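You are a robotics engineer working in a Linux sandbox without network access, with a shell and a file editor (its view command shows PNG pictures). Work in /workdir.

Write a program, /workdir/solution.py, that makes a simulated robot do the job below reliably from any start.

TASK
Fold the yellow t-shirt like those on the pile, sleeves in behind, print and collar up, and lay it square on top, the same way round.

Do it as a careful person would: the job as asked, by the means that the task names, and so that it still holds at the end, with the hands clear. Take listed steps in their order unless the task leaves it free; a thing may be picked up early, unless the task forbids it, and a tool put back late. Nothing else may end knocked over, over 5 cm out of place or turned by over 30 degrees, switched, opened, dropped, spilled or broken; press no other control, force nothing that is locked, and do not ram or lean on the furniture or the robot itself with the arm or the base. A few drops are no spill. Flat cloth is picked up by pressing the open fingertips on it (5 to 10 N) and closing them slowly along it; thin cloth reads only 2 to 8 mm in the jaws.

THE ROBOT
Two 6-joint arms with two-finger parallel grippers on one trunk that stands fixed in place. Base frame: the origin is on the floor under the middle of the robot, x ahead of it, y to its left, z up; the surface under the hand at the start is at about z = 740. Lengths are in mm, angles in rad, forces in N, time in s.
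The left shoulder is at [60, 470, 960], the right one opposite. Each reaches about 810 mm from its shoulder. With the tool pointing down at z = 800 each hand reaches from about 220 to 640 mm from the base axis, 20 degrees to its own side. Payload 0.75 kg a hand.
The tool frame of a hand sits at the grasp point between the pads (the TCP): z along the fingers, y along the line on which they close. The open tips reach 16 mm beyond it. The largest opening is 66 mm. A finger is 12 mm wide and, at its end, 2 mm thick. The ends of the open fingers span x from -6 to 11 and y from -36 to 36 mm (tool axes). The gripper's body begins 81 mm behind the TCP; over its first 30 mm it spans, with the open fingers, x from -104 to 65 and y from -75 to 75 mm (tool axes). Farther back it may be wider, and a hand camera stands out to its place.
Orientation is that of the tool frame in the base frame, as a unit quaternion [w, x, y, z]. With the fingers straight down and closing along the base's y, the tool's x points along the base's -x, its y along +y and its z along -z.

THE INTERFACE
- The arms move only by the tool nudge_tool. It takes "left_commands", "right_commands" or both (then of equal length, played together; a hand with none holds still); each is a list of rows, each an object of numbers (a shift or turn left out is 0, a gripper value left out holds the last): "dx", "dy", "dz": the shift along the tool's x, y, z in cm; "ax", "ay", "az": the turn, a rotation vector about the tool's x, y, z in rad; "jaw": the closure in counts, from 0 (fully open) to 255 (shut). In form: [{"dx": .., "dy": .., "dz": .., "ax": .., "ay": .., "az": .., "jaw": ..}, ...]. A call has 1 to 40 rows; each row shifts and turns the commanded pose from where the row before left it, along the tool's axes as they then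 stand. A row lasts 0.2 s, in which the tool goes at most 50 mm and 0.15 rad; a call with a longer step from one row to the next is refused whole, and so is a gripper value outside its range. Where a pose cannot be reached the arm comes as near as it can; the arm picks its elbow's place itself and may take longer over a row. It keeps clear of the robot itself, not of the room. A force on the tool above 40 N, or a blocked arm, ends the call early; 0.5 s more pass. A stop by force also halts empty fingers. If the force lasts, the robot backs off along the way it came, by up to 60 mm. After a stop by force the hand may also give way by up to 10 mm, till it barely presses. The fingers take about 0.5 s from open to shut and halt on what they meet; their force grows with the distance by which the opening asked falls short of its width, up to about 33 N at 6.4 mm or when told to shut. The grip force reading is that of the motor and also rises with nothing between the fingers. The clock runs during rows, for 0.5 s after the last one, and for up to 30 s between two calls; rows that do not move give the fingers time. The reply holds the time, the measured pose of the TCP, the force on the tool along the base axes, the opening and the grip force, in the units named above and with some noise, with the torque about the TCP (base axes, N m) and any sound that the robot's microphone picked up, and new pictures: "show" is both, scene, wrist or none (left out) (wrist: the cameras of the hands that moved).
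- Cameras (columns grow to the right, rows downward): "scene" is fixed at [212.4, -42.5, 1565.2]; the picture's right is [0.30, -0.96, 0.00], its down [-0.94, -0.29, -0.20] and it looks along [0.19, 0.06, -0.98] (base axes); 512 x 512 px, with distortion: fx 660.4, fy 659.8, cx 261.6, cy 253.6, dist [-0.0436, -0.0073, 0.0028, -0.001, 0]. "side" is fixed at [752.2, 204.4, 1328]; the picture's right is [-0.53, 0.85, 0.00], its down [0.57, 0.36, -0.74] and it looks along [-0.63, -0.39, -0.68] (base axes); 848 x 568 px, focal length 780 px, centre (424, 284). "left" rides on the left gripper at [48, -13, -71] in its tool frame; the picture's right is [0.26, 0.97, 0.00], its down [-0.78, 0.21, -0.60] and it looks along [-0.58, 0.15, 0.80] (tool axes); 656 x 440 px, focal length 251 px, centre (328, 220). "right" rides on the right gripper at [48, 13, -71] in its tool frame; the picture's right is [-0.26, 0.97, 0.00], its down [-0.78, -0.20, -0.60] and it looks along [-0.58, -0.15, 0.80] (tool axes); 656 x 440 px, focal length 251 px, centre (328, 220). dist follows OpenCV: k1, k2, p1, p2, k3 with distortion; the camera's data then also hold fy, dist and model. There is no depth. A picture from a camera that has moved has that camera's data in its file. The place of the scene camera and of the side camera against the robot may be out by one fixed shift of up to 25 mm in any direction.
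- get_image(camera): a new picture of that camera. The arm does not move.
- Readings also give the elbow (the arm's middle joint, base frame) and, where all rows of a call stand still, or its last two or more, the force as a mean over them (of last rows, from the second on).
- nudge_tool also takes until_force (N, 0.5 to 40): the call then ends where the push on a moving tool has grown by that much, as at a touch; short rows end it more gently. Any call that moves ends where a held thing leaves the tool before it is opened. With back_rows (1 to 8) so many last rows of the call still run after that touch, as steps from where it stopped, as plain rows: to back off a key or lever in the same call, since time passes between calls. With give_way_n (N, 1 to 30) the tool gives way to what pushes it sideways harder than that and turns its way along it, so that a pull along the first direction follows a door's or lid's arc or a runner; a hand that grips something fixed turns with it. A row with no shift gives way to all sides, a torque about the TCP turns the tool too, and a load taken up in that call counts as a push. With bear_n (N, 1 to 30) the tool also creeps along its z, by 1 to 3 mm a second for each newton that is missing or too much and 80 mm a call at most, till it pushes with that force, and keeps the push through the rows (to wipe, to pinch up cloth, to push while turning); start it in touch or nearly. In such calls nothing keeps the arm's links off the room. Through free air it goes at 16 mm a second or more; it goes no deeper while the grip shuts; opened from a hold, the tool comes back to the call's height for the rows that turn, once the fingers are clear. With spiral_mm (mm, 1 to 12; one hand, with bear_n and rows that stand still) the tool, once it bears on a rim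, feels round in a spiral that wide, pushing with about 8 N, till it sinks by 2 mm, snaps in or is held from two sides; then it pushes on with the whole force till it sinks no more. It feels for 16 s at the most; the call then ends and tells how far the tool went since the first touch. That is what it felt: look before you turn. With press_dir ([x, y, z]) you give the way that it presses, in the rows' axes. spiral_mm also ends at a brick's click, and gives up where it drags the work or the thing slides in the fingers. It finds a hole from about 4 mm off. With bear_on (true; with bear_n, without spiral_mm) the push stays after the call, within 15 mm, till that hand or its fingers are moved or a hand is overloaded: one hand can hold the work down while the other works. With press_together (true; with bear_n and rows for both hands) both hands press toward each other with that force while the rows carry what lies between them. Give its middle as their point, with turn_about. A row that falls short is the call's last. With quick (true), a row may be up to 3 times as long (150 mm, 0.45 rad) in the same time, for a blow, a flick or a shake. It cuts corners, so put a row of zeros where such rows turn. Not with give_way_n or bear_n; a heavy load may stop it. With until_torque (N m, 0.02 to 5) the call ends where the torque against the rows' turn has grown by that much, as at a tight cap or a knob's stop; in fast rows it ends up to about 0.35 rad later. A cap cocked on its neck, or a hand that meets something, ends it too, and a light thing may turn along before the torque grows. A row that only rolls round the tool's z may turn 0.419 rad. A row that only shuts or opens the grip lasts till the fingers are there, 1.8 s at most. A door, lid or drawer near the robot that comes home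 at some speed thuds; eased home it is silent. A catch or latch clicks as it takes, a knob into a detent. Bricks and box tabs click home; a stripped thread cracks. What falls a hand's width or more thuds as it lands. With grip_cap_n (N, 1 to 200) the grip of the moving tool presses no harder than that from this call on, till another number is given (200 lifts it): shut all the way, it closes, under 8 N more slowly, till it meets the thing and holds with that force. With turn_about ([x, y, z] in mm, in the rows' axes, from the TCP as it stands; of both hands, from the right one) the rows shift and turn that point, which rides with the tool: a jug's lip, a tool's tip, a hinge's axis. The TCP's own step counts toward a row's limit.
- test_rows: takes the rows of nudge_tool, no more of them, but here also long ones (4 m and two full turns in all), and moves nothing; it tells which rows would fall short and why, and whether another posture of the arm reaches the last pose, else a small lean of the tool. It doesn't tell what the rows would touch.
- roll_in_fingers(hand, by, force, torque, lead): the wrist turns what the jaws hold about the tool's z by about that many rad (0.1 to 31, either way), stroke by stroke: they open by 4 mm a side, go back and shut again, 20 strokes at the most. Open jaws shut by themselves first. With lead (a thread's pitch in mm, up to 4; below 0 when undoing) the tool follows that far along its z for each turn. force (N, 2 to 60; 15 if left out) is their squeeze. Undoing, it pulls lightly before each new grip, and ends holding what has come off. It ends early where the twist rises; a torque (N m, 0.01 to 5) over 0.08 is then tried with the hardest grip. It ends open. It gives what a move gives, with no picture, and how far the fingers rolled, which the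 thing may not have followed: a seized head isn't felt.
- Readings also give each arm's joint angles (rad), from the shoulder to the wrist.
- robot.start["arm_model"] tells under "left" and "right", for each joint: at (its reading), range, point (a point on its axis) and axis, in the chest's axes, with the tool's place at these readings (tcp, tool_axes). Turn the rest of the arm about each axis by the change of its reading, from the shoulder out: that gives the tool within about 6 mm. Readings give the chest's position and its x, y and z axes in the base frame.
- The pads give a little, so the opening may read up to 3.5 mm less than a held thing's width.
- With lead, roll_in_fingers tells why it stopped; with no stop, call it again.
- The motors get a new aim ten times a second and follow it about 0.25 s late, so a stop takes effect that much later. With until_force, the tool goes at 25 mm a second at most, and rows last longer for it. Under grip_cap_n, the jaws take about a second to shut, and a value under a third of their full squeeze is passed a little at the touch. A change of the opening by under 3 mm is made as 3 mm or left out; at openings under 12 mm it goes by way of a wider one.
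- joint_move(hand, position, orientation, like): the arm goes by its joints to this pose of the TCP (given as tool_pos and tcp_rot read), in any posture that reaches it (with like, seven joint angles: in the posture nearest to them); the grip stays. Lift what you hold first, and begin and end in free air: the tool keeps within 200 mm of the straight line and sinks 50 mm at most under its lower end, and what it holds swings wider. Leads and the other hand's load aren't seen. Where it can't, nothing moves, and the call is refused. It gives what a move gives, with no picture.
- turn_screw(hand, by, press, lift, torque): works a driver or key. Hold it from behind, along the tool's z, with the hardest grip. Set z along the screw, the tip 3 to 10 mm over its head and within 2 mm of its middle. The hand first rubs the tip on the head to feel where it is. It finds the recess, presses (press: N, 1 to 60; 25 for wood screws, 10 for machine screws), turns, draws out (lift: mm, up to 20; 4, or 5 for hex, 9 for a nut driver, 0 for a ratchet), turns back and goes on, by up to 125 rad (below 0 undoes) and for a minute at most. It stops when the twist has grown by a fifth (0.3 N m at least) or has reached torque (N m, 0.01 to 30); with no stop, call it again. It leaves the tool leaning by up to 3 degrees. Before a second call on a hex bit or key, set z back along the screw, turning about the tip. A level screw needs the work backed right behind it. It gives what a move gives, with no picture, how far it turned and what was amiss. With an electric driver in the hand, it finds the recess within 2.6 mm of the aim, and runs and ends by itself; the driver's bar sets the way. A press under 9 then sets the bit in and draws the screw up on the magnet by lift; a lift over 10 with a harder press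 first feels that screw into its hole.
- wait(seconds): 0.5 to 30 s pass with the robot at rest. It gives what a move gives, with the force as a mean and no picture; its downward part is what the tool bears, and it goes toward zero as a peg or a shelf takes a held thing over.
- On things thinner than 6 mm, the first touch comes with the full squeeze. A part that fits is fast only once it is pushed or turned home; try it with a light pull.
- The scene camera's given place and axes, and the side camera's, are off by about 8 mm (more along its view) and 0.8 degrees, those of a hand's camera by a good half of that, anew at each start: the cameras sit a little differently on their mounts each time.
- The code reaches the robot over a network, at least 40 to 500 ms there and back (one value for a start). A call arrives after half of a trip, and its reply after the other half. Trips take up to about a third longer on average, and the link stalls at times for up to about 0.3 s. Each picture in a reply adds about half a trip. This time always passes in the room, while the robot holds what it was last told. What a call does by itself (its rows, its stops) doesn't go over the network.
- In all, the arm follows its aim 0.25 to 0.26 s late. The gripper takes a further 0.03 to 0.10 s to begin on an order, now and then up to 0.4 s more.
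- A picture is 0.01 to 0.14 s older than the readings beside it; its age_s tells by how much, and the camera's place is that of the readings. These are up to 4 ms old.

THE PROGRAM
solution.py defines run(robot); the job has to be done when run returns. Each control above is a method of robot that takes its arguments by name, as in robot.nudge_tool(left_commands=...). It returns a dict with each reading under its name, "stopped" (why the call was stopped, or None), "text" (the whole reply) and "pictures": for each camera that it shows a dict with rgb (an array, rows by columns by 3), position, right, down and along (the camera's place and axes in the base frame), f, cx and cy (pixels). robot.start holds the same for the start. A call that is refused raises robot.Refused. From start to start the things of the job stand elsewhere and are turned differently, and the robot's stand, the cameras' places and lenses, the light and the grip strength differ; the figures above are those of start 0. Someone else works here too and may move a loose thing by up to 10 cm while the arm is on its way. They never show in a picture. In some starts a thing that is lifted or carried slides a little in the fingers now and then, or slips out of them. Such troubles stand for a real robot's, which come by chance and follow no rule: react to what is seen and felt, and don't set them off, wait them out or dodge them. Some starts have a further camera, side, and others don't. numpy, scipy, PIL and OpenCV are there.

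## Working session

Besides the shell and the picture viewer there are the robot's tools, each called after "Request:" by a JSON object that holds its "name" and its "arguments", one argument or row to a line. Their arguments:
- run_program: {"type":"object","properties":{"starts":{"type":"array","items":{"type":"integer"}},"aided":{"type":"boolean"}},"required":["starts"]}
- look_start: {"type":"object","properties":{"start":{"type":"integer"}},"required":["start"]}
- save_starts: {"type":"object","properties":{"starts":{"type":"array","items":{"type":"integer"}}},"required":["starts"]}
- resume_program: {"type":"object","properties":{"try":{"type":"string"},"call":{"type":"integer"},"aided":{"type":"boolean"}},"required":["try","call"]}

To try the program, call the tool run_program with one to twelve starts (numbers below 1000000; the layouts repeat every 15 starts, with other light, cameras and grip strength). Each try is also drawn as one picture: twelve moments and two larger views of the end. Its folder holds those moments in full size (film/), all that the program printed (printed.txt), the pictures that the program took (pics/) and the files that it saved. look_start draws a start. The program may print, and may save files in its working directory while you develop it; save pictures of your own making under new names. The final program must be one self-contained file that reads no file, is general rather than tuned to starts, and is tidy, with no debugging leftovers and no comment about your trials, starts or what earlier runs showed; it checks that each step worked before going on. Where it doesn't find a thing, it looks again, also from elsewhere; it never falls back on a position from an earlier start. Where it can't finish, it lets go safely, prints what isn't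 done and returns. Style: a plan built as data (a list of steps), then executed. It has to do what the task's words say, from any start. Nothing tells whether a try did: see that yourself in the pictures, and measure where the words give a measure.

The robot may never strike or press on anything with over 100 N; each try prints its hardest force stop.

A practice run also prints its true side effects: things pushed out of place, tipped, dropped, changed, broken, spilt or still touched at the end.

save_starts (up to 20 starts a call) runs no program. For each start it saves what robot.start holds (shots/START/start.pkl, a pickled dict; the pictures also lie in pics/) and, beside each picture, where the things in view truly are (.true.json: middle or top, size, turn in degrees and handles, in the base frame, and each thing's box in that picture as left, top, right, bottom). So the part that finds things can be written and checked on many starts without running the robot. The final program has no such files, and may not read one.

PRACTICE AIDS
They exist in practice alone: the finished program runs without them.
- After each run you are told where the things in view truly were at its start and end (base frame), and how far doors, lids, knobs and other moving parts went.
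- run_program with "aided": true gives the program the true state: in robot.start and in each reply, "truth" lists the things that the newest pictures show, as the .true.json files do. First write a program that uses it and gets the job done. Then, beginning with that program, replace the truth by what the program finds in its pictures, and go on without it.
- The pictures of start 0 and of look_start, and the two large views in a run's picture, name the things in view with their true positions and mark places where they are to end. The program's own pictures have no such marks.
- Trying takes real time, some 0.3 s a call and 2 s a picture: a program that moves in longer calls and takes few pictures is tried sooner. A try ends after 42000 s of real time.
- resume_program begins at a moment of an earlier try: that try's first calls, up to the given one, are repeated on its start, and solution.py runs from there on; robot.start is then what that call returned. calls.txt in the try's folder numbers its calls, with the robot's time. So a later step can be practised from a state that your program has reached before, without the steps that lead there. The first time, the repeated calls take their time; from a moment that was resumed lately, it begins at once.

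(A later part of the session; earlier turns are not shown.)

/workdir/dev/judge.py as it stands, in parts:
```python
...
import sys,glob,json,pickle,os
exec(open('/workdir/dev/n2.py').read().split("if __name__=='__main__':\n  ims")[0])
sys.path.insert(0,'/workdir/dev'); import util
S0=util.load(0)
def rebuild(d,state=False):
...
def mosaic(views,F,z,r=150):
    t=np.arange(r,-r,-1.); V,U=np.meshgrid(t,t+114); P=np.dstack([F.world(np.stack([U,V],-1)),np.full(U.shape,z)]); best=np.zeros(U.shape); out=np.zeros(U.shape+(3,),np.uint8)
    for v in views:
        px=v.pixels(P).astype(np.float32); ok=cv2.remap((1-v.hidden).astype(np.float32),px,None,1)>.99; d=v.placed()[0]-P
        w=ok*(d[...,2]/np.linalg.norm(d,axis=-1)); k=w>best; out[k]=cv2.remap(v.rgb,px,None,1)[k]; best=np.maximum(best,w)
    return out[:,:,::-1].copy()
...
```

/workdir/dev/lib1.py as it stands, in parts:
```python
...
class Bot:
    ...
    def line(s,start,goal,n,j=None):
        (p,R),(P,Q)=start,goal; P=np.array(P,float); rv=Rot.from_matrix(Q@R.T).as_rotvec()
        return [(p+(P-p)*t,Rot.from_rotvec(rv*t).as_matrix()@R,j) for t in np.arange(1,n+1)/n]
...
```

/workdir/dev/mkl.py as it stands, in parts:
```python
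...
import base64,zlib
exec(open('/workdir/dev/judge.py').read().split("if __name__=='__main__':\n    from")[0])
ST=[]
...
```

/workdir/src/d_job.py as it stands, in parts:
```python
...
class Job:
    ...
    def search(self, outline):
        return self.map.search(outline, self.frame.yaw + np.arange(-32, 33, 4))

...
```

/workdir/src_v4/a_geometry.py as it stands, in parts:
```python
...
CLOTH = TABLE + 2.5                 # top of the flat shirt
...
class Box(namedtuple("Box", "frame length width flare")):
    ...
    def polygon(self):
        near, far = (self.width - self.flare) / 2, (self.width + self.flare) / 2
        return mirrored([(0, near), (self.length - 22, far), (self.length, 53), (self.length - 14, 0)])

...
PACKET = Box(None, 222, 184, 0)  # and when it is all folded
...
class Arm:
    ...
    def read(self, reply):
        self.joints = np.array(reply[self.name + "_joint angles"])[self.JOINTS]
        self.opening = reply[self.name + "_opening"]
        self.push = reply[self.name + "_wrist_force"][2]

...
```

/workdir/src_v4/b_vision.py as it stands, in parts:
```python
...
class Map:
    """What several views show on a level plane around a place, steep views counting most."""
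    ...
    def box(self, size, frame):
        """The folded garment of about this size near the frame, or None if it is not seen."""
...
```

View /workdir/tmp/m.png

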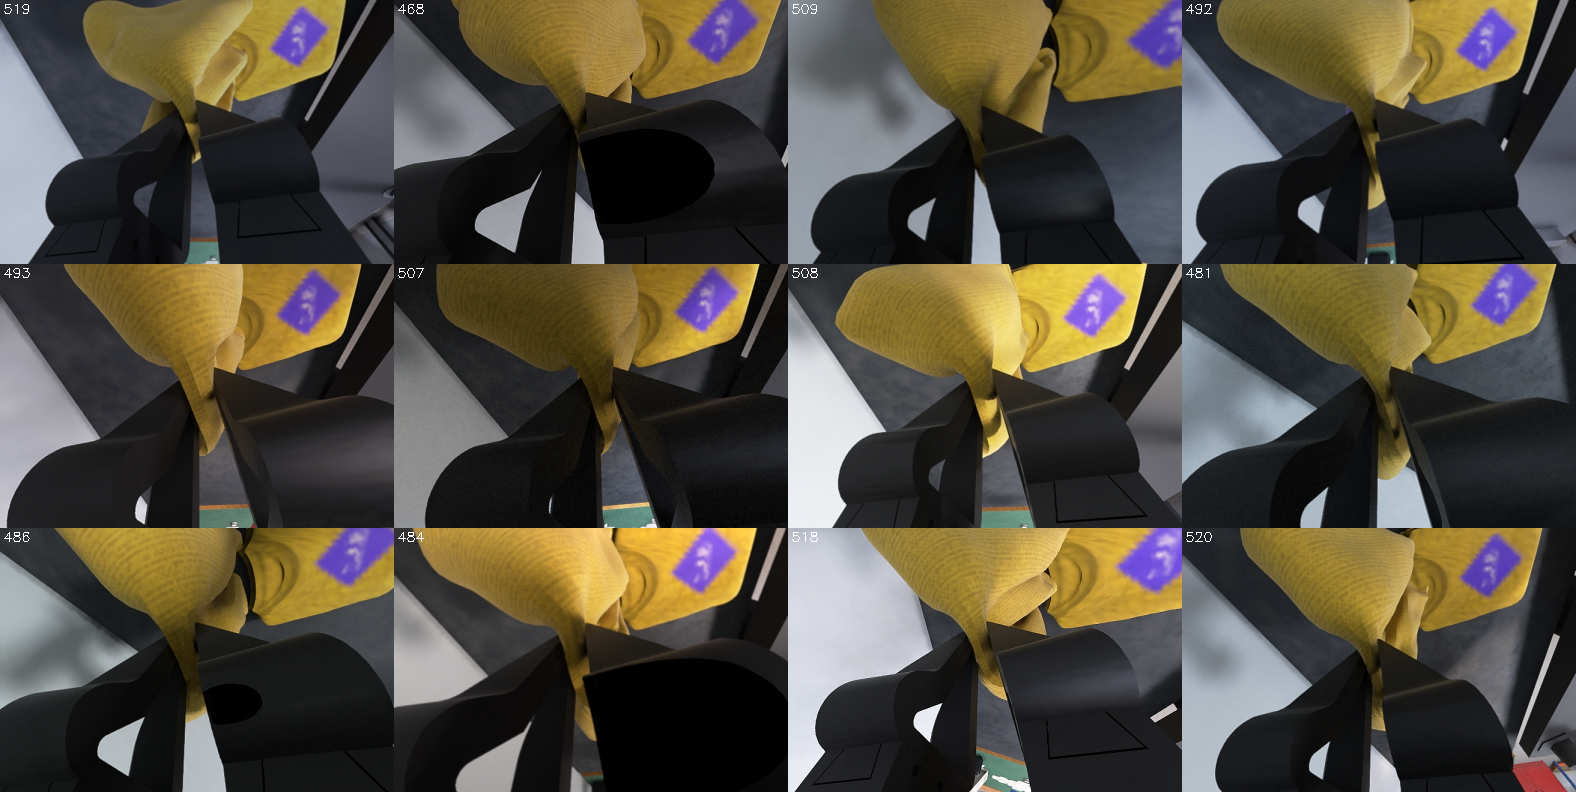

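```bash
cd /workdir && cat dev/grip.py | head -20; sed -n '/STEP end/,/TRUTH F2/p' runs/042_start468/log.txt | grep -v HANG | cut -c1-140 | head -40; cat > dev/bite.py <<'E'
import sys,glob,re
for run in sys.argv[1].split(','):
  for d in sorted(glob.glob(f'/workdir/runs/{run}_start*')):
    try: L=open(d+'/log.txt').read()
    except: continue
    if 'STEP end' not in L: continue
    E=L.split('STEP end')[1]; F=E.split('TRUTH F2')[0]
    pin=[l for l in F.split('\n') if 'pinch' in l and 'press' not in l]; fol=[l for l in F.split('\n') if 'follow' in l]
    o=lambda l:float(l.split(' o')[-1])
    tops=re.findall(r"TRUTH (end|mid).*?'top_z': ([\d.]+), 'lies_open': ([\d.]+)",E)
    shown=re.findall(r"SHOWN mid ([\d.]+)",E)
    print(d[-12:],'pinch',[o(l) for l in pin],'carry',[o(l) for l in fol[:2]],o(fol[5]),o(fol[-1]),[t[1:] for t in tops[:2]],shown[:1])
E
python3 dev/bite.py 040,041,042
```

```text
import sys,glob,re,numpy as np
nums=lambda s:list(map(float,re.findall(r'-?\d+\.?\d*',s.replace('float64','').replace('pile2',''))))
for run in sys.argv[1:]:
  for d in sorted(glob.glob(f'/workdir/runs/{run}_start*')):
    T=open(d+'/log.txt').read()
    if 'TRUTH F2' not in T: continue
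    L=T[T.rindex('STEP end'):].split('\n'); m=nums([l for l in L if l.startswith('CHECK end')][0]); a=np.radians(m[2]); A=np.array([[np.cos(a),np.sin(a)],[-np.sin(a),np.cos(a)]])
    loc=lambda l:A@(np.array(nums(l[l.index(' r [')+3:])[:2])-m[:2])+(m[3]/2,0)
    p0=[l for l in L if 'press>hold' in l][-1]; p1=[l for l in L if 'grab>pinch' in l][-1]
    c=A@(np.array(nums([l for l in T.split('\n') if l.startswith('TRUTH half')][-1].split('centre')[1])[:2])-m[:2])
    l=[l for l in L if l.startswith('TRUTH end')][0]; P=eval(l[l.index('} [[')+2:])
    print(d.split('start')[-1],'v %+.0f>%+.0f'%(loc(p0)[1],loc(p1)[1]),'mass %+.0f'%c[1],'bite %.0f'%loc(p1)[0],p1.split()[-1],'hem %d %d'%(P[0][1],P[1][1]),'neck %d,%d'%(P[4][1],P[4][2]),end=' | ' if int(d[-1])%2 else '\n')
STEP end
  box [223.1 187.6  16.1]
end local [-4.7 -0.2] 0.0
#246 t=335 w=7712 settle>move>g r [392.6  19.6 766.6 -87.7  10.4   0.6] e[2.6 6.3 3.6] Fz1.5 o65.6
#247 t=336 w=7726 settle>move>g r [388.4  12.9 759.6 -88.    9.7   0.2] e[1.2 6.1 0.1] Fz0.1 o65.6
#248 t=338 w=7745 settle>move>g r [394.8  12.2 763.4 -87.9  10.4   0.3] e[6.  5.  0.6] Fz0.1 o65.6
#249 t=339 w=7758 settle>move>g r [386.2  13.5 760.1 -87.6   9.6   0.2] e[ 2.2  5.3 -2.4] Fz-0.6 o65.6
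#250 t=340 w=7770 shift>move>g r [387.4  15.2 755.2 -87.7   9.9   0.6] e[3.4 7.  3.8] Fz2.8 o65.6
#251 t=341 w=7786 press>hold>g r [388.1  14.9 748.2 -87.7  10.    0.7] e[2.4 6.7 7. ] Fz3.0 o65.6
#252 t=343 w=7806 press>hold>g r [388.3  15.2 747.4 -87.7  10.    0.7] e[2.4 7.  7. ] Fz10.2 o66.0
#253 t=345 w=7863 grab>pinch>g r [411.9  20.  748.1 -87.9  10.3   1.1] e[ 2.2 10.9  7. ] Fz8.2 o7.3
#254 t=347 w=7901 follow>move>g r [409.    8.1 783.4 -88.4  12.7  -0.6] e[  4.3  -0.8 -17.7] Fz-3.2 o7.1
#255 t=349 w=7934 follow>move>g r [386.6  15.9 841.9 -88.8   9.5  -1.2] e[  3.9  -4.  -23.9] Fz-4.1 o7.1
#256 t=350 w=7975 follow>move>g r [329.1  20.3 924.8 -88.    3.7  -1.7] e[  6.1  -0.6 -22.2] Fz-4.6 o7.0
#257 t=352 w=8008 follow>move>g r [317.8 -21.1 984.5 -78.6   0.2  -0.9] e[  5.3   6.8 -15.7] Fz0.5 o6.9
#258 t=354 w=8055 follow>move>g r [ 366.4 -152.9 1010.2  -38.6   -0.1   -0.3] e[  3.5   5.6 -11.2] Fz1.1 o6.7
#259 t=358 w=8111 follow>move>g r [ 427.2 -362.5 1007.8   20.2   -0.5    0.6] e[ 0.7  2.  -9.2] Fz-2.3 o6.4
#260 t=360 w=8152 follow>move>g r [ 566.5 -393.8 1017.2   79.6    3.5    0.4] e[-1.5  2.1 -7.7] Fz-3.8 o6.1
#261 t=361 w=8167 follow>move>g r [ 569.8 -393.5 1016.4   79.7    3.6    0.4] e[-0.5  2.5 -7. ] Fz-3.7 o6.1
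  patch Patch(middle=array([ 379. , -325.5]), area=np.float64(4760.0), turn=np.float64(-8.43892997256359))
#263 t=362 w=8195 follow>move>g r [ 569.7 -364.4 1007.5   79.8    3.7    0.3] e[ 0.5 -3.1 -5.2] Fz-0.4 o6.1
#264 t=363 w=8212 follow>move>g r [ 569.8 -357.9 1007.6   79.8    4.1    0.4] e[ 1.5 -2.1 -3.4] Fz1.8 o6.1
#265 t=365 w=8242 follow>move>g r [ 528.7 -350.1  926.9   79.6   -1.     0.6] e[  3.6  -0.5 -12.5] Fz0.7 o6.1
#266 t=366 w=8278 follow>move>g r [ 453.  -339.4  891.2   79.5   -0.8    0.5] e[  2.   -0.5 -11.6] Fz-1.3 o6.1
#267 t=368 w=8320 follow>move>g r [ 384.5 -324.   848.7   80.    -0.5    0.3] e[ 4.2  2.5 -7.7] Fz-2.7 o6.1
#268 t=369 w=8367 follow>move>g r [ 329.3 -316.6  819.2   79.6    0.4    0.6] e[ 5.1  3.8 -5.5] Fz-1.2 o6.3
#269 t=371 w=8408 follow>move>g r [ 368.3 -324.2  817.7   79.9    0.3    0.7] e[-3.5  5.8 -3.8] Fz2.8 o6.1
#270 t=371 w=8430 follow>move>g r [ 377.  -324.7  816.7   80.     0.4    0.7] e[-3.2  7.2 -3.1] Fz3.9 o6.2
TRUTH F2 calls 270 {'centre': [417.0, -343.0, 821.0], 'top_z': 859.0, 'lies_open': 0.2} [[215.0, 38.0, 811.0], [181.0, -86.0, 804.0], [122.0
040_start435 pinch [7.2] carry [7.0, 7.0] 6.2 6.2 [('851.0', '0.26'), ('841.0', '0.27')] ['0.95']
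040_start436 pinch [7.3] carry [7.0, 7.0] 6.8 7.0 [('880.0', '0.23'), ('835.0', '0.27')] ['0.98']
040_start437 pinch [8.3] carry [7.8, 7.8] 7.1 7.1 [('849.0', '0.27'), ('836.0', '0.28')] ['1.0']
040_start438 pinch [8.4] carry [8.4, 8.4] 7.8 7.8 [('848.0', '0.26'), ('843.0', '0.27')] ['1.03']
040_start439 pinch [8.2] carry [7.5, 7.5] 7.1 7.1 [('842.0', '0.27'), ('840.0', '0.27')] ['0.92']
040_start440 pinch [6.9] carry [6.5, 6.5] 6.1 6.1 [('867.0', '0.26'), ('839.0', '0.28')] ['1.09']
040_start441 pinch [6.7] carry [6.3, 6.3] 5.2 5.2 [('867.0', '0.26'), ('842.0', '0.31')] ['0.9']
040_start442 pinch [9.0] carry [9.0, 8.6] 8.2 8.2 [('849.0', '0.27'), ('835.0', '0.28')] ['0.99']
040_start443 pinch [6.5] carry [6.5, 6.5] 5.4 5.4 [('859.0', '0.3'), ('836.0', '0.31')] ['1.0']
040_start444 pinch [7.4] carry [7.4, 7.4] 7.4 7.0 [('853.0', '0.28'), ('833.0', '0.29')] ['1.02']
040_start445 pinch [9.0] carry [8.6, 8.6] 7.5 7.5 [('856.0', '0.26'), ('838.0', '0.27')] ['0.96']
040_start446 pinch [6.9] carry [6.7, 6.7] 6.2 6.0 [('848.0', '0.27'), ('838.0', '0.28')] ['0.97']
041_start450 pinch [5.3] carry [5.1, 5.1] 5.1 5.1 [('854.0', '0.29'), ('836.0', '0.31')] ['0.97']
041_start451 pinch [8.9] carry [8.2, 8.1] 7.4 7.3 [('850.0', '0.25'), ('839.0', '0.27')] ['0.97']
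041_start453 pinch [7.0] carry [6.7, 6.7] 6.3 6.3 [('844.0', '0.28'), ('837.0', '0.28')] ['0.99']
041_start454 pinch [8.4] carry [8.1, 8.1] 7.3 7.3 [('845.0', '0.27'), ('837.0', '0.28')] ['0.98']
041_start455 pinch [8.2] carry [8.2, 8.2] 7.5 7.5 [('858.0', '0.25'), ('842.0', '0.29')] ['1.0']
041_start456 pinch [7.3] carry [6.9, 6.9] 6.5 6.5 [('854.0', '0.26'), ('839.0', '0.27')] ['0.99']
041_start457 pinch [6.7] carry [6.7, 6.7] 6.2 6.2 [('844.0', '0.25'), ('839.0', '0.27')] ['0.99']
041_start458 pinch [6.8] carry [6.4, 6.4] 6.2 5.3 [('844.0', '0.25'), ('842.0', '0.27')] ['0.98']
041_start459 pinch [7.4] carry [7.3, 7.3] 6.6 6.6 [('851.0', '0.29'), ('837.0', '0.29')] ['0.99']
041_start462 pinch [8.1] carry [7.2, 7.2] 7.0 7.0 [('854.0', '0.28'), ('835.0', '0.29')] ['0.99']
041_start463 pinch [8.5] carry [8.5, 8.5] 7.8 7.8 [('843.0', '0.25'), ('838.0', '0.26')] ['1.06']
041_start464 pinch [7.3] carry [6.0, 6.0] 5.2 5.2 [('850.0', '0.28'), ('839.0', '0.29')] ['0.94']
042_start465 pinch [7.8] carry [7.5, 7.5] 7.2 7.2 [('848.0', '0.27'), ('836.0', '0.28')] ['0.93']
042_start466 pinch [6.7] carry [6.5, 6.5] 6.1 6.1 [('845.0', '0.27'), ('840.0', '0.27')] ['0.98']
042_start467 pinch [8.2] carry [7.8, 7.8] 7.1 7.0 [('844.0', '0.26'), ('838.0', '0.27')] ['0.99']
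042_start468 pinch [7.3] carry [7.1, 7.1] 6.4 6.2 [('859.0', '0.23'), ('849.0', '0.26')] ['0.95']
042_start469 pinch [6.5] carry [6.1, 5.3] 4.9 4.9 [('846.0', '0.25'), ('845.0', '0.26')] ['1.07']
042_start470 pinch [5.1] carry [5.1, 5.1] 4.9 4.8 [('868.0', '0.27'), ('839.0', '0.32')] ['0.99']
042_start471 pinch [7.3] carry [6.6, 6.6] 6.6 6.6 [('849.0', '0.27'), ('839.0', '0.27')] ['0.93']
042_start473 pinch [6.6] carry [6.4, 6.4] 6.4 6.2 [('849.0', '0.26'), ('839.0', '0.27')] ['1.01']
042_start474 pinch [7.6] carry [7.1, 7.1] 6.9 7.1 [('848.0', '0.27'), ('839.0', '0.27')] ['0.97']
042_start475 pinch [7.1] carry [7.1, 7.1] 6.8 6.8 [('847.0', '0.27'), ('834.0', '0.27')] ['0.98']
042_start476 pinch [7.5] carry [7.2, 7.2] 7.0 7.0 [('851.0', '0.28'), ('838.0', '0.29')] ['0.96']
042_start479 pinch [8.2] carry [8.0, 8.0] 7.4 7.0 [('841.0', '0.26'), ('840.0', '0.27')] ['0.98']
```

```bash
cd /workdir && cat > dev/bite.py <<'E'
import sys,glob,re,numpy as np
nums=lambda s:list(map(float,re.findall(r'-?\d+\.?\d*',s.replace('float64',''))))
R=[]
for run in sys.argv[1].split(','):
  for d in sorted(glob.glob(f'/workdir/runs/{run}_start*')):
    try: L=open(d+'/log.txt').read()
    except: continue
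    if 'TRUTH F2' not in L: continue
    E=L[L.rindex('STEP end'):]; F=E.split('TRUTH F2')[0]
    pin=[l for l in F.split('\n') if 'grab>pinch' in l][-1]; fol=[l for l in F.split('\n') if 'follow' in l]
    o=lambda l:float(l.split(' o')[-1]); z=nums(pin[pin.index(' r [')+3:])[2]
    tops=re.findall(r"TRUTH (end|mid).*?'top_z': ([\d.]+), 'lies_open': ([\d.]+)",E)
    if len(tops)<2: continue
    h=nums([l for l in L.split('\n') if l.startswith('CHECK half')][-1]); b=nums([l for l in L.split('\n') if l.startswith('CHECK back')][-1])
    l=[l for l in E.split('\n') if l.startswith('TRUTH mid')][0]; P=eval(l[l.index('} [[')+2:])
    R.append((int(d.split('start')[-1]),o(pin),o(fol[-1]),z,h[4]-h[5]/2,h[4],b[4],b[5],float(tops[0][1]),float(tops[1][1]),float(tops[1][2]),P[0][1],P[1][1],P[4][1]))
R=np.array(R); R=R[R[:,1].argsort()]
print('start open last z wfold w wstrip flare top0 top1 lies hemL hemR neck')
if len(sys.argv)>2:
  for r in R: print(' '.join('%g'%x for x in r.round(2)))
np.set_printoptions(precision=2,suppress=True,linewidth=200); print(len(R)); print(np.corrcoef(np.c_[R[:,1:],R[:,11]-R[:,12],abs(R[:,13])].T)[[0,2,3,5]])
E
python3 dev/bite.py 040,041,042 v; python3 dev/bite.py 033,034,035,037,038,040,041,042
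```

```text
start open last z wfold w wstrip flare top0 top1 lies hemL hemR neck
470 5.1 4.8 744.2 205.35 201.8 189.8 34.5 868 839 0.32 38 -53 7
450 5.3 5.1 750.1 184.6 194.9 182.7 15.6 854 836 0.31 69 -99 24
469 6.5 4.9 744.8 165.05 182.1 168 20.9 846 845 0.26 44 -51 -3
443 6.5 5.4 747.5 189.75 190.8 183.5 11.7 859 836 0.31 36 -86 21
473 6.6 6.2 748.4 181.25 186.7 176.5 14.3 849 839 0.27 43 -30 -6
457 6.7 6.2 748.7 180.4 181.6 174.3 17.2 844 839 0.27 53 -30 16
441 6.7 5.2 744.8 183.25 188.7 175.8 -1.2 867 842 0.31 38 -98 -2
466 6.7 6.1 743.8 180.15 178.8 170.8 -9.9 845 840 0.27 54 -23 0
458 6.8 5.3 747.6 178.3 182.8 176.4 27 844 842 0.27 30 -65 2
440 6.9 6.1 744.4 177.2 187.5 177.9 -1.3 867 839 0.28 43 -74 -2
446 6.9 6 745.8 184.95 192 183.5 10.4 848 838 0.28 49 -50 2
453 7 6.3 748.2 184.9 190.3 185.4 4.4 844 837 0.28 32 -57 -11
475 7.1 6.8 748.6 179.15 182.5 174.3 21.3 847 834 0.27 40 -18 14
435 7.2 6.2 747.3 182.5 190 177.6 2.6 851 841 0.27 32 -50 -6
464 7.3 5.2 745.5 181.35 188.6 176.4 6.5 850 839 0.29 86 -94 -14
456 7.3 6.5 744.8 177.35 184.9 171.2 -7.3 854 839 0.27 24 -35 -5
468 7.3 6.2 748.1 179.75 187.6 172.9 10.3 859 849 0.26 37 -87 -4
471 7.3 6.6 745.6 182.1 186.2 172 9.1 849 839 0.27 27 -61 5
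436 7.3 7 744.7 177.5 182.4 172 -4.7 880 835 0.27 65 -19 16
459 7.4 6.6 746.7 184.7 188.9 178.8 34.4 851 837 0.29 71 -58 0
444 7.4 7 747.7 184.5 189.3 180.2 17.1 853 833 0.29 49 -67 -13
476 7.5 7 748.2 181.05 187.2 179.7 2.8 851 838 0.29 54 -73 3
474 7.6 7.1 746.1 179.75 184.9 175.6 9.9 848 839 0.27 49 -32 -7
465 7.8 7.2 747.5 188.6 188 178.6 -0.5 848 836 0.28 50 -42 1
462 8.1 7 745 178.5 188.5 175.8 13.2 854 835 0.29 43 -85 10
467 8.2 7 747.4 184.15 191.1 175.6 13.3 844 838 0.27 50 -52 11
439 8.2 7.1 746.5 188.95 191.2 179.8 -0.7 842 840 0.27 67 -70 13
455 8.2 7.5 745.1 187.85 190 177.5 24 858 842 0.29 32 -93 10
479 8.2 7 748.5 179.7 186 175.1 16 841 840 0.27 27 -41 3
437 8.3 7.1 747.2 188.15 190.9 179.3 11.8 849 836 0.28 39 -33 7
438 8.4 7.8 746.6 176.75 178.4 180.2 1 848 843 0.27 49 -42 -13
454 8.4 7.3 748.1 186 191.3 177.1 7.3 845 837 0.28 71 -56 -12
463 8.5 7.8 746.2 177.6 182.9 173.9 10.9 843 838 0.26 38 -22 12
451 8.9 7.3 745.3 179.05 186 170.2 15.2 850 839 0.27 30 -32 -6
442 9 8.2 747.3 184.9 189.8 183.6 1.9 849 835 0.28 50 -67 10
445 9 7.5 748.2 183.05 190.4 180 -4.3 856 838 0.27 56 -43 4
36
[[ 1.    0.88  0.05 -0.18 -0.2  -0.2  -0.28 -0.31 -0.09 -0.46  0.01  0.19 -0.15 -0.15 -0.1 ]
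 [ 0.05  0.14  1.    0.08  0.12  0.28  0.16 -0.4  -0.19 -0.05  0.11 -0.03  0.16  0.08  0.34]
 [-0.18 -0.07  0.08  1.    0.79  0.75  0.22  0.19 -0.29  0.65  0.07 -0.21  0.22  0.2   0.15]
 [-0.2  -0.08  0.28  0.75  0.72  1.    0.16  0.12 -0.34  0.64  0.14 -0.33  0.12  0.33  0.24]]Traceback (most recent call last):
  File "/workdir/dev/bite.py", line 9, in <module>
    E=L[L.rindex('STEP end'):]; F=E.split('TRUTH F2')[0]
        ~~~~~~~~^^^^^^^^^^^^
ValueError: substring not found
```

```bash
cd /workdir && cat dev/turn.py; cat > dev/reg.py <<'E'
import sys,glob,re,numpy as np
nums=lambda s:list(map(float,re.findall(r'-?\d+\.?\d*(?:e-?\d+)?',s.replace('float64','').replace('pile2',''))))
R=[]
for run in sys.argv[1].split(','):
  for d in sorted(glob.glob(f'/workdir/runs/{run}_start*')):
    T=open(d+'/log.txt').read()
    if 'TRUTH F2' not in T or 'STEP end' not in T or 'TRUTH mid' not in T: continue
    L=T[T.rindex('STEP end'):].split('\n'); m=nums([l for l in L if l.startswith('CHECK end')][0]); a=np.radians(m[2]); A=np.array([[np.cos(a),np.sin(a)],[-np.sin(a),np.cos(a)]])
    loc=lambda l:A@(np.array(nums(l[l.index(' r [')+3:])[:2])-m[:2])+(m[3]/2,0)
    p0=[l for l in L if 'press>hold' in l][-1]; p1=[l for l in L if 'grab>pinch' in l][-1]
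    hl=[l for l in T.split('\n') if l.startswith('TRUTH half')][-1]; H=eval(hl[hl.index('} [[')+2:])
    c=A@(np.array(nums(hl.split('centre')[1])[:2])-m[:2])
    l=[l for l in L if l.startswith('TRUTH mid')][0]; P=eval(l[l.index('} [[')+2:])
    pl=nums([l for l in T.split('\n') if l.startswith('pile [')][-1]); b=np.radians(pl[2]); B=np.array([[np.cos(b),np.sin(b)],[-np.sin(b),np.cos(b)]])
    cm=B@(np.array(nums(l.split('centre')[1])[:2])-pl[:2])
    R.append((int(run),int(d.split('start')[-1]),loc(p0)[1],loc(p1)[1],c[1],H[4][1],m[2],pl[2],pl[0],pl[1],loc(p1)[0],P[4][1],cm[1],P[4][0],cm[0],m[3]))
R=np.array(R); names='run start v0 v1 mass neck0 pyaw pileyaw px py bite neck cm necku cmu len'.split()
np.set_printoptions(precision=2,suppress=True,linewidth=200)
print(len(R)); print(dict(zip(names,zip(R.mean(0).round(1).tolist(),R.std(0).round(1).tolist()))))
for k in (11,12,13,14): print(names[k],dict(zip(names,np.corrcoef(R.T)[k].round(2).tolist())))
X=np.c_[np.ones(len(R)),R[:,[2,3,4,5,7]]]
for k in (11,12):
    w=np.linalg.lstsq(X,R[:,k],rcond=None)[0]; print(names[k],w,(R[:,k]-X@w).std())
E
python3 dev/reg.py 040,041,042
```

```text
"""turn.py tag runs: the print's turn and offset against the pile (from the top view and the logged truth)"""
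import sys,glob,re,cv2,numpy as np
S={}; exec(open('/workdir/src/a_geometry.py').read()+open('/workdir/src/b_vision.py').read(),S)
for r in sys.argv[2:]:
    o=[]
    for d in sorted(glob.glob(f'/workdir/runs/{r}_start*')):
        f=sorted(glob.glob(f'{d}/s*_{sys.argv[1]}.jpg'))
        if not f: continue
        L=open(d+'/log.txt').read(); yaw=float(re.findall(r'\npile \[.*?\] (\S+)',L)[-1]); P=[eval(l[10:]) for l in L.split('\n') if l.startswith('PILETRUTH') and len(l)>14][-1]; ty=max(P,key=lambda p:p[0][2])[1]+90
        m=S['cloth_masks'](cv2.imread(f[-1])[:,:,::-1])[1]; c=max(cv2.findContours(m,0,1)[0],key=cv2.contourArea); m[:]=0; cv2.fillPoly(m,[cv2.convexHull(c)],1); y,x=np.nonzero(m); z=(180-y)+1j*(180-x); z0=z.mean()
        a=np.degrees(np.angle(((z-z0)**4).sum()))/4; uv=z0*np.exp(-1j*np.radians(yaw)); o.append((S['wrap'](a-ty,90),yaw-ty,uv.real,uv.imag))
    o=np.array(o); print(r,'turn',o[:,0].round().astype(int),'mean',o.mean(0).round(1),'sd',o.std(0).round(1))
36
{'run': (41.0, 0.8), 'start': (456.1, 13.1), 'v0': (-4.9, 1.8), 'v1': (0.8, 2.0), 'mass': (-1.0, 3.2), 'neck0': (-2.5, 4.3), 'pyaw': (-1.4, 1.7), 'pileyaw': (-1.2, 15.2), 'px': (388.1, 44.1), 'py': (-392.7, 74.5), 'bite': (49.2, 2.9), 'neck': (2.4, 9.8), 'cm': (-1.0, 4.2), 'necku': (208.2, 9.5), 'cmu': (-11.7, 7.7), 'len': (224.2, 4.3)}
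neck {'run': -0.05, 'start': -0.05, 'v0': -0.0, 'v1': 0.14, 'mass': 0.26, 'neck0': -0.11, 'pyaw': 0.05, 'pileyaw': 0.01, 'px': -0.18, 'py': -0.09, 'bite': 0.07, 'neck': 1.0, 'cm': 0.52, 'necku': 0.12, 'cmu': 0.23, 'len': 0.08}
cm {'run': -0.15, 'start': -0.18, 'v0': -0.24, 'v1': -0.09, 'mass': 0.19, 'neck0': 0.4, 'pyaw': -0.23, 'pileyaw': -0.17, 'px': -0.23, 'py': -0.15, 'bite': -0.0, 'neck': 0.52, 'cm': 1.0, 'necku': 0.03, 'cmu': -0.15, 'len': -0.26}
necku {'run': 0.35, 'start': 0.43, 'v0': 0.19, 'v1': 0.31, 'mass': 0.36, 'neck0': -0.02, 'pyaw': -0.31, 'pileyaw': 0.13, 'px': -0.03, 'py': 0.1, 'bite': 0.18, 'neck': 0.12, 'cm': 0.03, 'necku': 1.0, 'cmu': 0.65, 'len': 0.24}
cmu {'run': 0.45, 'start': 0.47, 'v0': 0.44, 'v1': 0.57, 'mass': 0.43, 'neck0': -0.11, 'pyaw': -0.07, 'pileyaw': 0.21, 'px': 0.04, 'py': 0.03, 'bite': 0.27, 'neck': 0.23, 'cm': -0.15, 'necku': 0.65, 'cmu': 1.0, 'len': 0.37}
neck [-14.88  -2.82   2.61   1.06  -0.85  -0.1 ] 8.679624535084146
cm [-6.98 -1.23  0.86 -0.    0.33 -0.01] 3.7154161981247884
```

```bash
cd /workdir && for f in dev/mkres.py dev/mks.py dev/r.sh; do echo "== $f"; cat $f; done; ls -t dev | head -20
```

```text
== dev/mkres.py
"""mkres.py run start exp.py 'settings' -> solution.py that goes on at the lay step"""
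import sys,re,pickle,base64,zlib
run,s,exp=sys.argv[1:4]; d=f'/workdir/runs/{run}_start{s}'
x=pickle.load(open(d+'/end.pkl','rb')); L=open(d+'/log.txt').read().split('\n'); k=max(i for i,l in enumerate(L) if l=='STEP pile2')
nums=lambda s:list(map(float,re.findall(r'-?\d+\.?\d*',s.replace('float64','').replace('pile2',''))))
n=lambda t:nums([l for l in L[k:] if l.startswith(t)][0])
st=dict(arms=x['arms'],mounts=x['mounts'],look=n('  patch')[:2],packet=n('CHECK pile2'),pile=n('pile '))
c=[int(l.split()[0][1:]) for l in L[k:] if l.startswith('#')][0]; print('resume at',c-5,st['packet'],st['pile'])
src=''.join(open('/workdir/'+f).read() for f in ['src/a_geometry.py','src/b_vision.py','src/c_body.py','src/d_job.py','dev/harness.py','dev/over.py',exp])
src+=f'''
import base64,zlib
ST=pickle.loads(zlib.decompress(base64.b64decode({base64.b64encode(zlib.compress(pickle.dumps(st)))!r})))
def run(robot):
    V.update({sys.argv[4] if len(sys.argv)>4 else {}}); setup(V); log(V)
    b=Body.__new__(Body); b.robot=Spy(robot); b.mounts=ST['mounts']; b.arms={{}}
    for h,a in ST['arms'].items(): m=b.arms[h]=Arm.__new__(Arm); m.__dict__.update(a); m.read(robot.start)
    m=b.arms['right']; dx,dy,z,yaw,t=LOOK_HIGH[-1]; xy=np.maximum(np.array(ST['look'])+(dx,-dy),(270,-np.inf))
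    m.command=m.joints_for(m.eased(pose(xy,z,m.yaw_near(xy,-yaw,360),t*unit(-yaw))),m.joints); m=b.arms['left']; m.command=m.joints_for(REST['left'],m.joints)
    log([b.aim(h)-b.actual(h) for h in HANDS])
    box=lambda n:Box(Frame.placing((n[3]/2,0),n[:2],n[2]),*n[3:6])
    j=Job.__new__(Job); JOB.append(j); j.body=b; j.box=box(ST['packet']); j.frame=j.box.frame; j.outline=j.box.polygon(); j.map=None
    p=ST['pile']; j.pile=Pile(box(p),p[6],Patch(np.array(p[7:9]),p[9])); j.tag='end'; j.pviews=[]
    j.observe=lambda *a:0
    j.lay_on_pile(); pile,top=j.pile.box,j.pile.top
    b.travel({{'left':REST['left']}}); pano(b,'end',pile,top); tlog(b,'end',pile.frame)
    if 'after' in globals(): after(j)
'''
open('/workdir/solution.py','w').write(src)
== dev/mks.py
"""mks.py run 'starts' exp.py 'settings' -> solution.py that goes on after the lay step's check"""
import sys,re,pickle,base64,zlib
run,starts,exp=sys.argv[1:4]; ST=[]
for s in starts.split():
    d=f'/workdir/runs/{run}_start{s}'; x=pickle.load(open(d+'/end.pkl','rb')); L=open(d+'/log.txt').read().split('\n'); k=max(i for i,l in enumerate(L) if l=='STEP pile2')
    nums=lambda s:list(map(float,re.findall(r'-?\d+\.?\d*',s.replace('float64','').replace('pile2',''))))
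    ST.append(dict(arms=x['arms'],mounts=x['mounts'],pile=nums([l for l in L[k:] if l.startswith('pile ')][0]))); print(s,'resume at',x['calls'])
src=''.join(open('/workdir/'+f).read() for f in ['src/a_geometry.py','src/b_vision.py','src/c_body.py','src/d_job.py','dev/harness.py','dev/over.py',exp])
src+=f'''
import base64,zlib
STS=pickle.loads(zlib.decompress(base64.b64decode({base64.b64encode(zlib.compress(pickle.dumps(ST)))!r})))
def run(robot):
    V.update({sys.argv[4] if len(sys.argv)>4 else {}}); log(V)
    ST=min(STS,key=lambda s:np.abs(s['arms']['right']['joints']-np.array(robot.start['right_joint angles'])[Arm.JOINTS]).sum())
    b=Body.__new__(Body); b.robot=Spy(robot); b.mounts=ST['mounts']; b.arms={{}}
    for h,a in ST['arms'].items(): m=b.arms[h]=Arm.__new__(Arm); m.__dict__.update(a); m.read(robot.start)
    box=lambda n:Box(Frame.placing((n[3]/2,0),n[:2],n[2]),*n[3:6])
    j=Job.__new__(Job); JOB.append(j); j.body=b; j.map=None
    p=ST['pile']; j.pile=Pile(box(p),p[6],Patch(np.array(p[7:9]),p[9])); j.tag='neat'; j.pviews=[]
    go(j)
'''
open('/workdir/solution.py','w').write(src)
== dev/r.sh
#!/bin/sh
cd /workdir; python3 dev/mkres.py ${R:-018} ${S:-108} ${X:-dev/x2.py} "dict($1)" >/dev/null; date +%T
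reg.py
bite.py
hang.py
obl.py
v42.py
tri.py
v40.py
turn.py
fake.py
v39.py
fakel.py
eye.py
x4.py
mkl.py
judge.py
hem.py
v35.py
flap.py
v34.py
over.py
```

```bash
cd /workdir && cat > dev/pk.py <<'E'
"""pk.py runs: the packets of unaided tries before the lift"""
import sys
exec(open('/workdir/dev/judge.py').read().split("if __name__=='__main__':\n    from")[0])
def one(d):
    s=d.split('start')[-1]; views,pv,arms,mounts,c=rebuild(d,True)
    m=Map(views,(460,20),300); b=m.box(PACKET,m.search(PACKET.polygon(),range(-20,21,4)))
    im=mosaic(views,b.frame,CLOTH+8,130); cv2.putText(im,s,(3,14),0,.5,(255,255,255),1); cv2.line(im,(134,0),(134,260),(255,255,0),1)
    return f'{s} {b.length:.0f}x{b.width:.0f} fold {b.width-b.flare/2:.0f}',cv2.resize(im,(200,200),interpolation=cv2.INTER_AREA)
from multiprocessing import Pool
cv2.setNumThreads(1)
ds=[d for r in sys.argv[1].split(',') for d in sorted(glob.glob(f'/workdir/runs/{r}_start*'))]
with Pool(2) as p: R=p.map(one,ds)
print(' | '.join(t for t,_ in R)); ims=[i for _,i in R]
while len(ims)%8: ims.append(ims[0]*0)
cv2.imwrite('/workdir/tmp/m.png',np.vstack([np.hstack(ims[k:k+8]) for k in range(0,len(ims),8)]))
E
OMP_NUM_THREADS=1 timeout 570 python3 dev/pk.py 043,044
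```

```text
480 231x188 fold 179 | 481 222x185 fold 178 | 482 225x185 fold 184 | 483 228x183 fold 184 | 484 226x192 fold 182 | 485 222x186 fold 176 | 486 225x178 fold 179 | 487 225x175 fold 170 | 488 220x187 fold 182 | 489 224x189 fold 186 | 490 219x187 fold 183 | 491 230x189 fold 181 | 492 228x189 fold 177 | 493 222x180 fold 174 | 494 224x186 fold 178 | 507 224x189 fold 186 | 508 221x180 fold 175 | 509 225x182 fold 177 | 513 217x187 fold 187 | 515 222x186 fold 179 | 516 226x181 fold 182 | 518 227x186 fold 177 | 519 236x199 fold 195 | 520 226x183 fold 176
```

View /workdir/tmp/m.png

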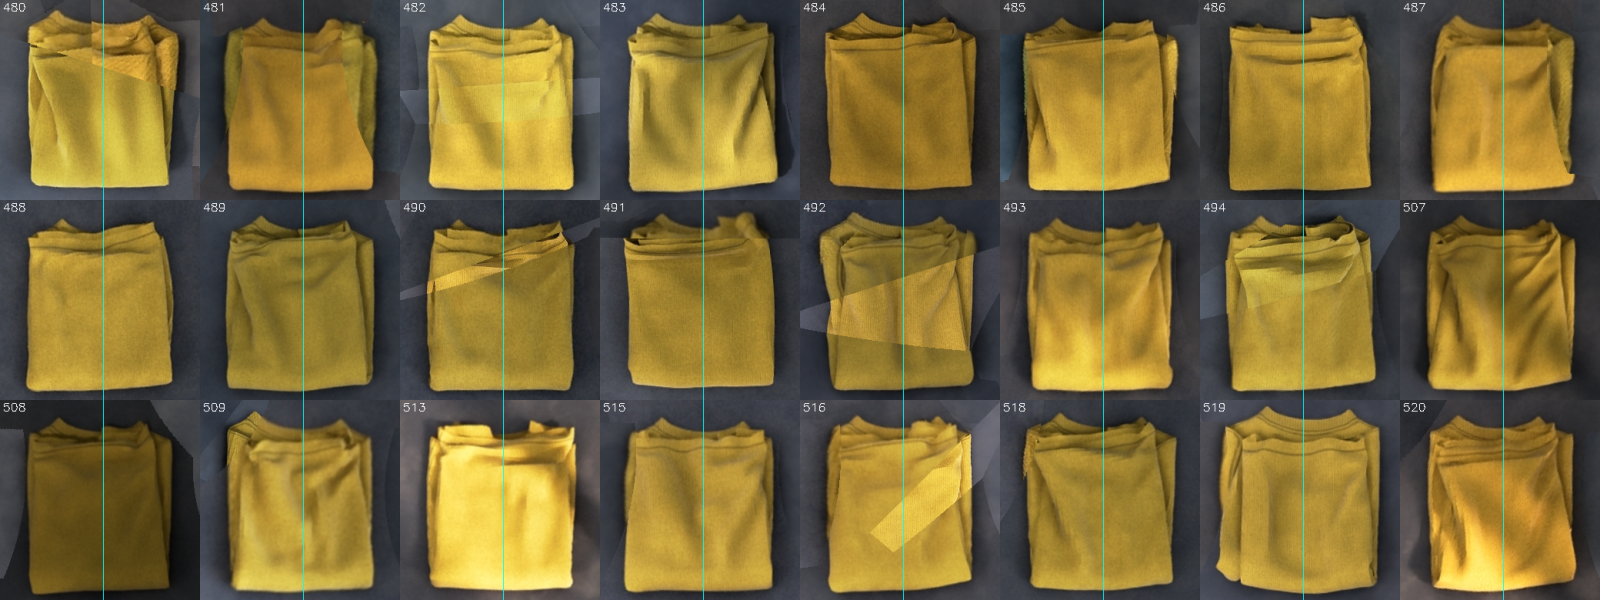

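```bash
cd /workdir && python3 - <<'E'
import cv2,numpy as np,glob
def a(s,t): 
    im=cv2.imread(sorted(glob.glob(f'runs/042_start{s}/s*_{t}.jpg'))[-1]); return cv2.resize(im,(380,380),interpolation=cv2.INTER_AREA)
def p(n): 
    im=cv2.imread(glob.glob(f'runs/044_start519/pics/{n}*.png')[0]); return cv2.resize(im,(380,380*im.shape[0]//im.shape[1]),interpolation=cv2.INTER_AREA)
pad=lambda im:np.pad(im,((0,380-im.shape[0]),(0,0),(0,0)))
r1=np.hstack([a(470,'foldA'),a(470,'foldB'),a(470,'back'),a(467,'back')])
r2=np.hstack([pad(p(n)) for n in ('123','152','183','213')])
cv2.imwrite('tmp/m.png',np.vstack([r1,r2]))
E
sed -n '/STEP foldB/,/STEP back/p' runs/042_start470/log.txt | cut -c1-210 | tail -22
```

```text
foldB local [-3.   1.3] 0.1
foldB local [-3.2  1.6] -0.5
#141 t=168 w=6688 settle>move>g l [ 574.8  246.5  760.2 -120.9   -4.5    1.7] e[ 1.4 -9.8  3.7] Fz2.3 o27.9 | r [497.9 -49.2 762.   91.7  -5.4  19.5] e[1.2 3.9 5.5] Fz2.6 o27.9
#142 t=170 w=6692 settle>move>g l [ 573.6  257.5  754.5 -120.4   -4.4    2.5] e[ 2.2 -8.6  1.6] Fz1.8 o27.9 | r [494.6 -54.7 748.6  91.2  -5.8  19.8] e[-0.7  2.5 -2.4] Fz0.6 o27.9
#143 t=171 w=6696 settle>move>g l [ 570.9  254.9  754.6 -120.7   -4.4    2.6] e[-0.4 -9.9 -0.3] Fz0.3 o27.9 | r [496.4 -53.8 760.2  91.3  -5.7  19.7] e[-1.   1.7  1.3] Fz1.3 o27.9
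#144 t=172 w=6697 settle>move>g l [ 575.8  255.1  761.8 -120.2   -4.     2.2] e[  2.  -11.1   5. ] Fz1.1 o27.9 | r [499.  -51.4 760.8  91.5  -5.   20.4] e[1.3 3.4 5.6] Fz2.4 o27.9
#145 t=173 w=6701 shift>move>g l [ 575.8  255.1  751.7 -120.2   -3.9    2.2] e[  2.  -11.1   5.9] Fz1.9 o27.9 | r [498.2 -52.2 748.6  91.5  -5.1  20.2] e[0.5 2.6 4.3] Fz2.4 o27.9
#146 t=174 w=6709 press>hold>g l [ 574.2  255.8  742.3 -120.3   -4.1    2.3] e[  1.2 -11.    7. ] Fz2.7 o27.9 | r [497.6 -52.3 743.1  91.4  -5.4  20.1] e[ 0.7 -0.5  7. ] Fz8.8 o27.6
#147 t=176 w=6724 press>hold>g l [ 574.4  255.7  741.2 -120.3   -4.     2.2] e[  1.4 -11.2   7. ] Fz9.4 o27.4 | r [497.8 -52.2 742.5  91.4  -5.4  20.1] e[ 0.9 -0.6  7. ] Fz7.6 o27.6
#148 t=178 w=6759 grab>pinch>g l [ 575.7  256.6  742.3 -119.9   -3.8    2.2] e[  2.7 -10.2   7. ] Fz8.1 o2.3 | r [500.8 -47.5 744.   91.4  -4.8  20.8] e[3.8 4.7 7. ] Fz8.3 o1.5
#149 t=180 w=6789 follow>move>g l [ 505.8  259.5  811.9 -104.2    4.4    6.7] e[ -0.2  -5.1 -10.7] Fz-3.0 o2.3 | r [460.9 -53.8 764.8  91.5   5.7  13.7] e[ -2.2   0.  -15.8] Fz-3.6 o1.3
#150 t=182 w=6812 follow>move>g l [378.7 251.6 843.8 -71.3  13.8  11.7] e[ 3.8 -3.4 -1.8] Fz-1.4 o2.3 | r [400.  -51.1 791.7  91.7  17.7   6.9] e[ -1.1   1.3 -13.7] Fz-3.5 o1.3
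#151 t=184 w=6832 follow>move>g l [309.5 245.7 764.9 -55.   11.   15.7] e[ 5.6 -5.3  4.8] Fz2.2 o2.3 | r [369.  -50.6 767.   91.4  30.4   1.9] e[2.9 4.7 3.2] Fz2.7 o1.3
#152 t=184 w=6843 follow>move>g l [308.3 247.6 758.  -54.8  11.1  15.9] e[ 6.2 -5.4  4.5] Fz1.7 o2.3 | r [366.4 -55.7 750.5  91.3  30.4   1.8] e[4.3 2.9 3.7] Fz2.5 o1.3
#153 t=186 w=6863 g>let_go>g l [307.4 248.  756.5 -54.6  11.2  15.9] e[ 5.3 -5.   3. ] Fz1.3 o19.2 | r [365.1 -57.3 748.3  91.2  30.5   1.2] e[2.9 1.3 1.5] Fz3.3 o19.2
#154 t=187 w=6877 let_go>move>g l [298.9 247.9 798.  -54.4  10.4  17.2] e[ 1.4  2.1 -4. ] Fz-3.4 o19.2 | r [351.8 -58.7 782.8  91.4  30.    0.7] e[  2.2   0.6 -10.7] Fz-4.9 o19.4
  out -1 {}
  out 1 {}
  box [437.4 182.4  42.5]
CHECK foldB True (array([345.4, 146. ]), 92.9) [437.4 182.4  42.5]
TRUTH foldB calls 165 {'centre': [343.0, 151.0, 748.0], 'top_z': 777.0, 'lies_open': 0.51} [[-1.0, -12.0, 757.0], [-4.0, 22.0, 759.0], [329.0, -18.0, 752.0], [338.0, 43.0, 762.0], [424.0, -4.0, 742.0]]
STEP back
```

View /workdir/tmp/m.png

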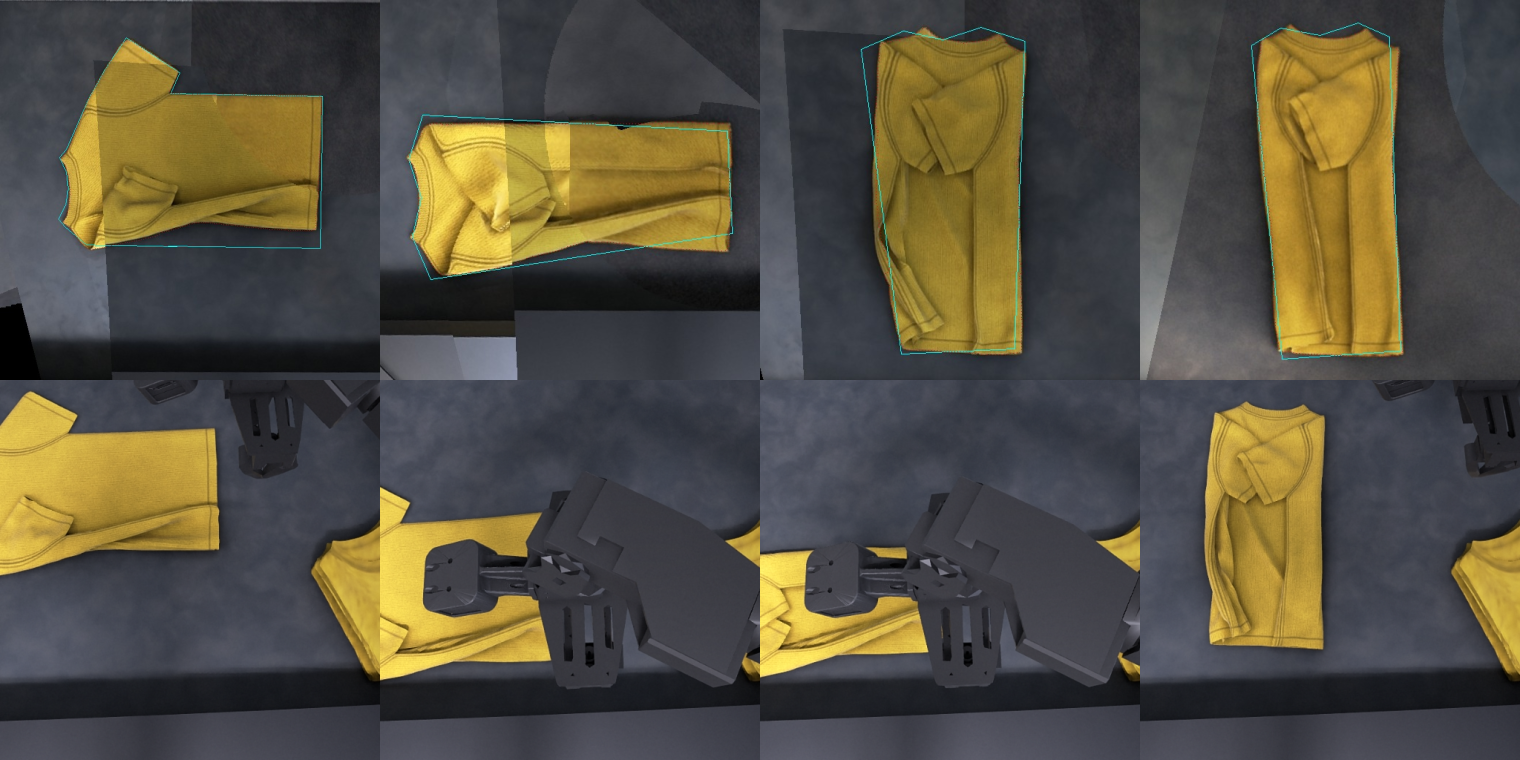

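```bash
cd /workdir && python3 - <<'E'
import cv2,numpy as np,glob
rows=[]
for run in ('039','040','041','042'):
    ims=[]
    for d in sorted(glob.glob(f'runs/{run}_start*')):
        f=sorted(glob.glob(d+'/s*_back.jpg'))
        if not f: continue
        im=cv2.imread(f[-1]); H,W=im.shape[:2]; im=cv2.resize(im[int(.03*H):int(.97*H),int(.27*W):int(.73*W)],(130,266),interpolation=cv2.INTER_AREA); cv2.putText(im,d[-3:],(3,13),0,.45,(255,255,255),1); ims.append(im)
    while len(ims)<12: ims.append(ims[0]*0)
    rows.append(np.hstack(ims))
cv2.imwrite('tmp/m.png',np.vstack(rows))
E
for r in 039 040 041 042; do d=$(ls -d runs/${r}_start* | head -1); grep -A1 "^SWINGS" $d/solution.py; done; cat dev/v40.py | head -30
```

```text
SWINGS = {NEAR: {"left": Swing(63, 6, -65, 0), "right": Swing(13, 6, 0, 10)},
          FAR: {"left": Swing(51, 16, 65, 0), "right": Swing(18, 6, 0, 2)}}
SWINGS = {NEAR: {"left": Swing(63, 6, -65, 0), "right": Swing(13, 6, 0, 10)},
          FAR: {"left": Swing(51, 16, 65, 0), "right": Swing(18, 6, 0, 2)}}
SWINGS = {NEAR: {"left": Swing(63, 6, -65, 0), "right": Swing(0, 6, 0, 12)},
          FAR: {"left": Swing(51, 16, 65, 0), "right": Swing(13, 6, 0, 2)}}
SWINGS = {NEAR: {"left": Swing(63, 6, -65, 0), "right": Swing(0, 6, 0, 12)},
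          FAR: {"left": Swing(51, 16, 65, 0), "right": Swing(13, 6, 0, 2)}}
VARIANTS={k:dict(twice=i%2) for i,k in enumerate([0,1,2,4,3,5,6,7,8,10,9,11,12,13,14])}
_course=laying_course
def setup(v):
    global laying_course
    if v.get('twice'): laying_course=lambda h,r:(lambda c:c[:-1]+[(-12,16),(-25,17),(-32,15),(-21,15),(-10,14),(0,14),(0,14)])(_course(h,r))
def spread(b,hand,point,way,gap=26):
    arm=b.arms[hand]; goal=arm.eased(pose(point,point[2],arm.yaw_near(point,way+90)))
    b.travel({hand:shifted(goal,z=60)},gap,clear=goal[2]+60); b.follow({hand:[shifted(goal,z=z) for z in (34,19,6,0,0)]},piece=3,step=14)
    b.hold([hand],list(np.linspace(gap,OPEN,6)[1:])+[OPEN]); b.shift([hand],z=60)
def after(j):
    if not j.laid: return
    box,top,old=j.pile; p=j.laid.patch; turn=wrap(p.turn-old.turn,90); log('TURN',round(turn,1),round(old.turn-box.frame.yaw,1),box.frame.axes@(p.middle-old.middle))
    yaw=box.frame.yaw+turn; point=np.r_[p.middle+110*unit(yaw),top+14]
    for k in (1,2): spread(j.body,'right',point,yaw+90); pano(j.body,f'sp{k}',box,top); tlog(j.body,f'sp{k}',box.frame)
```

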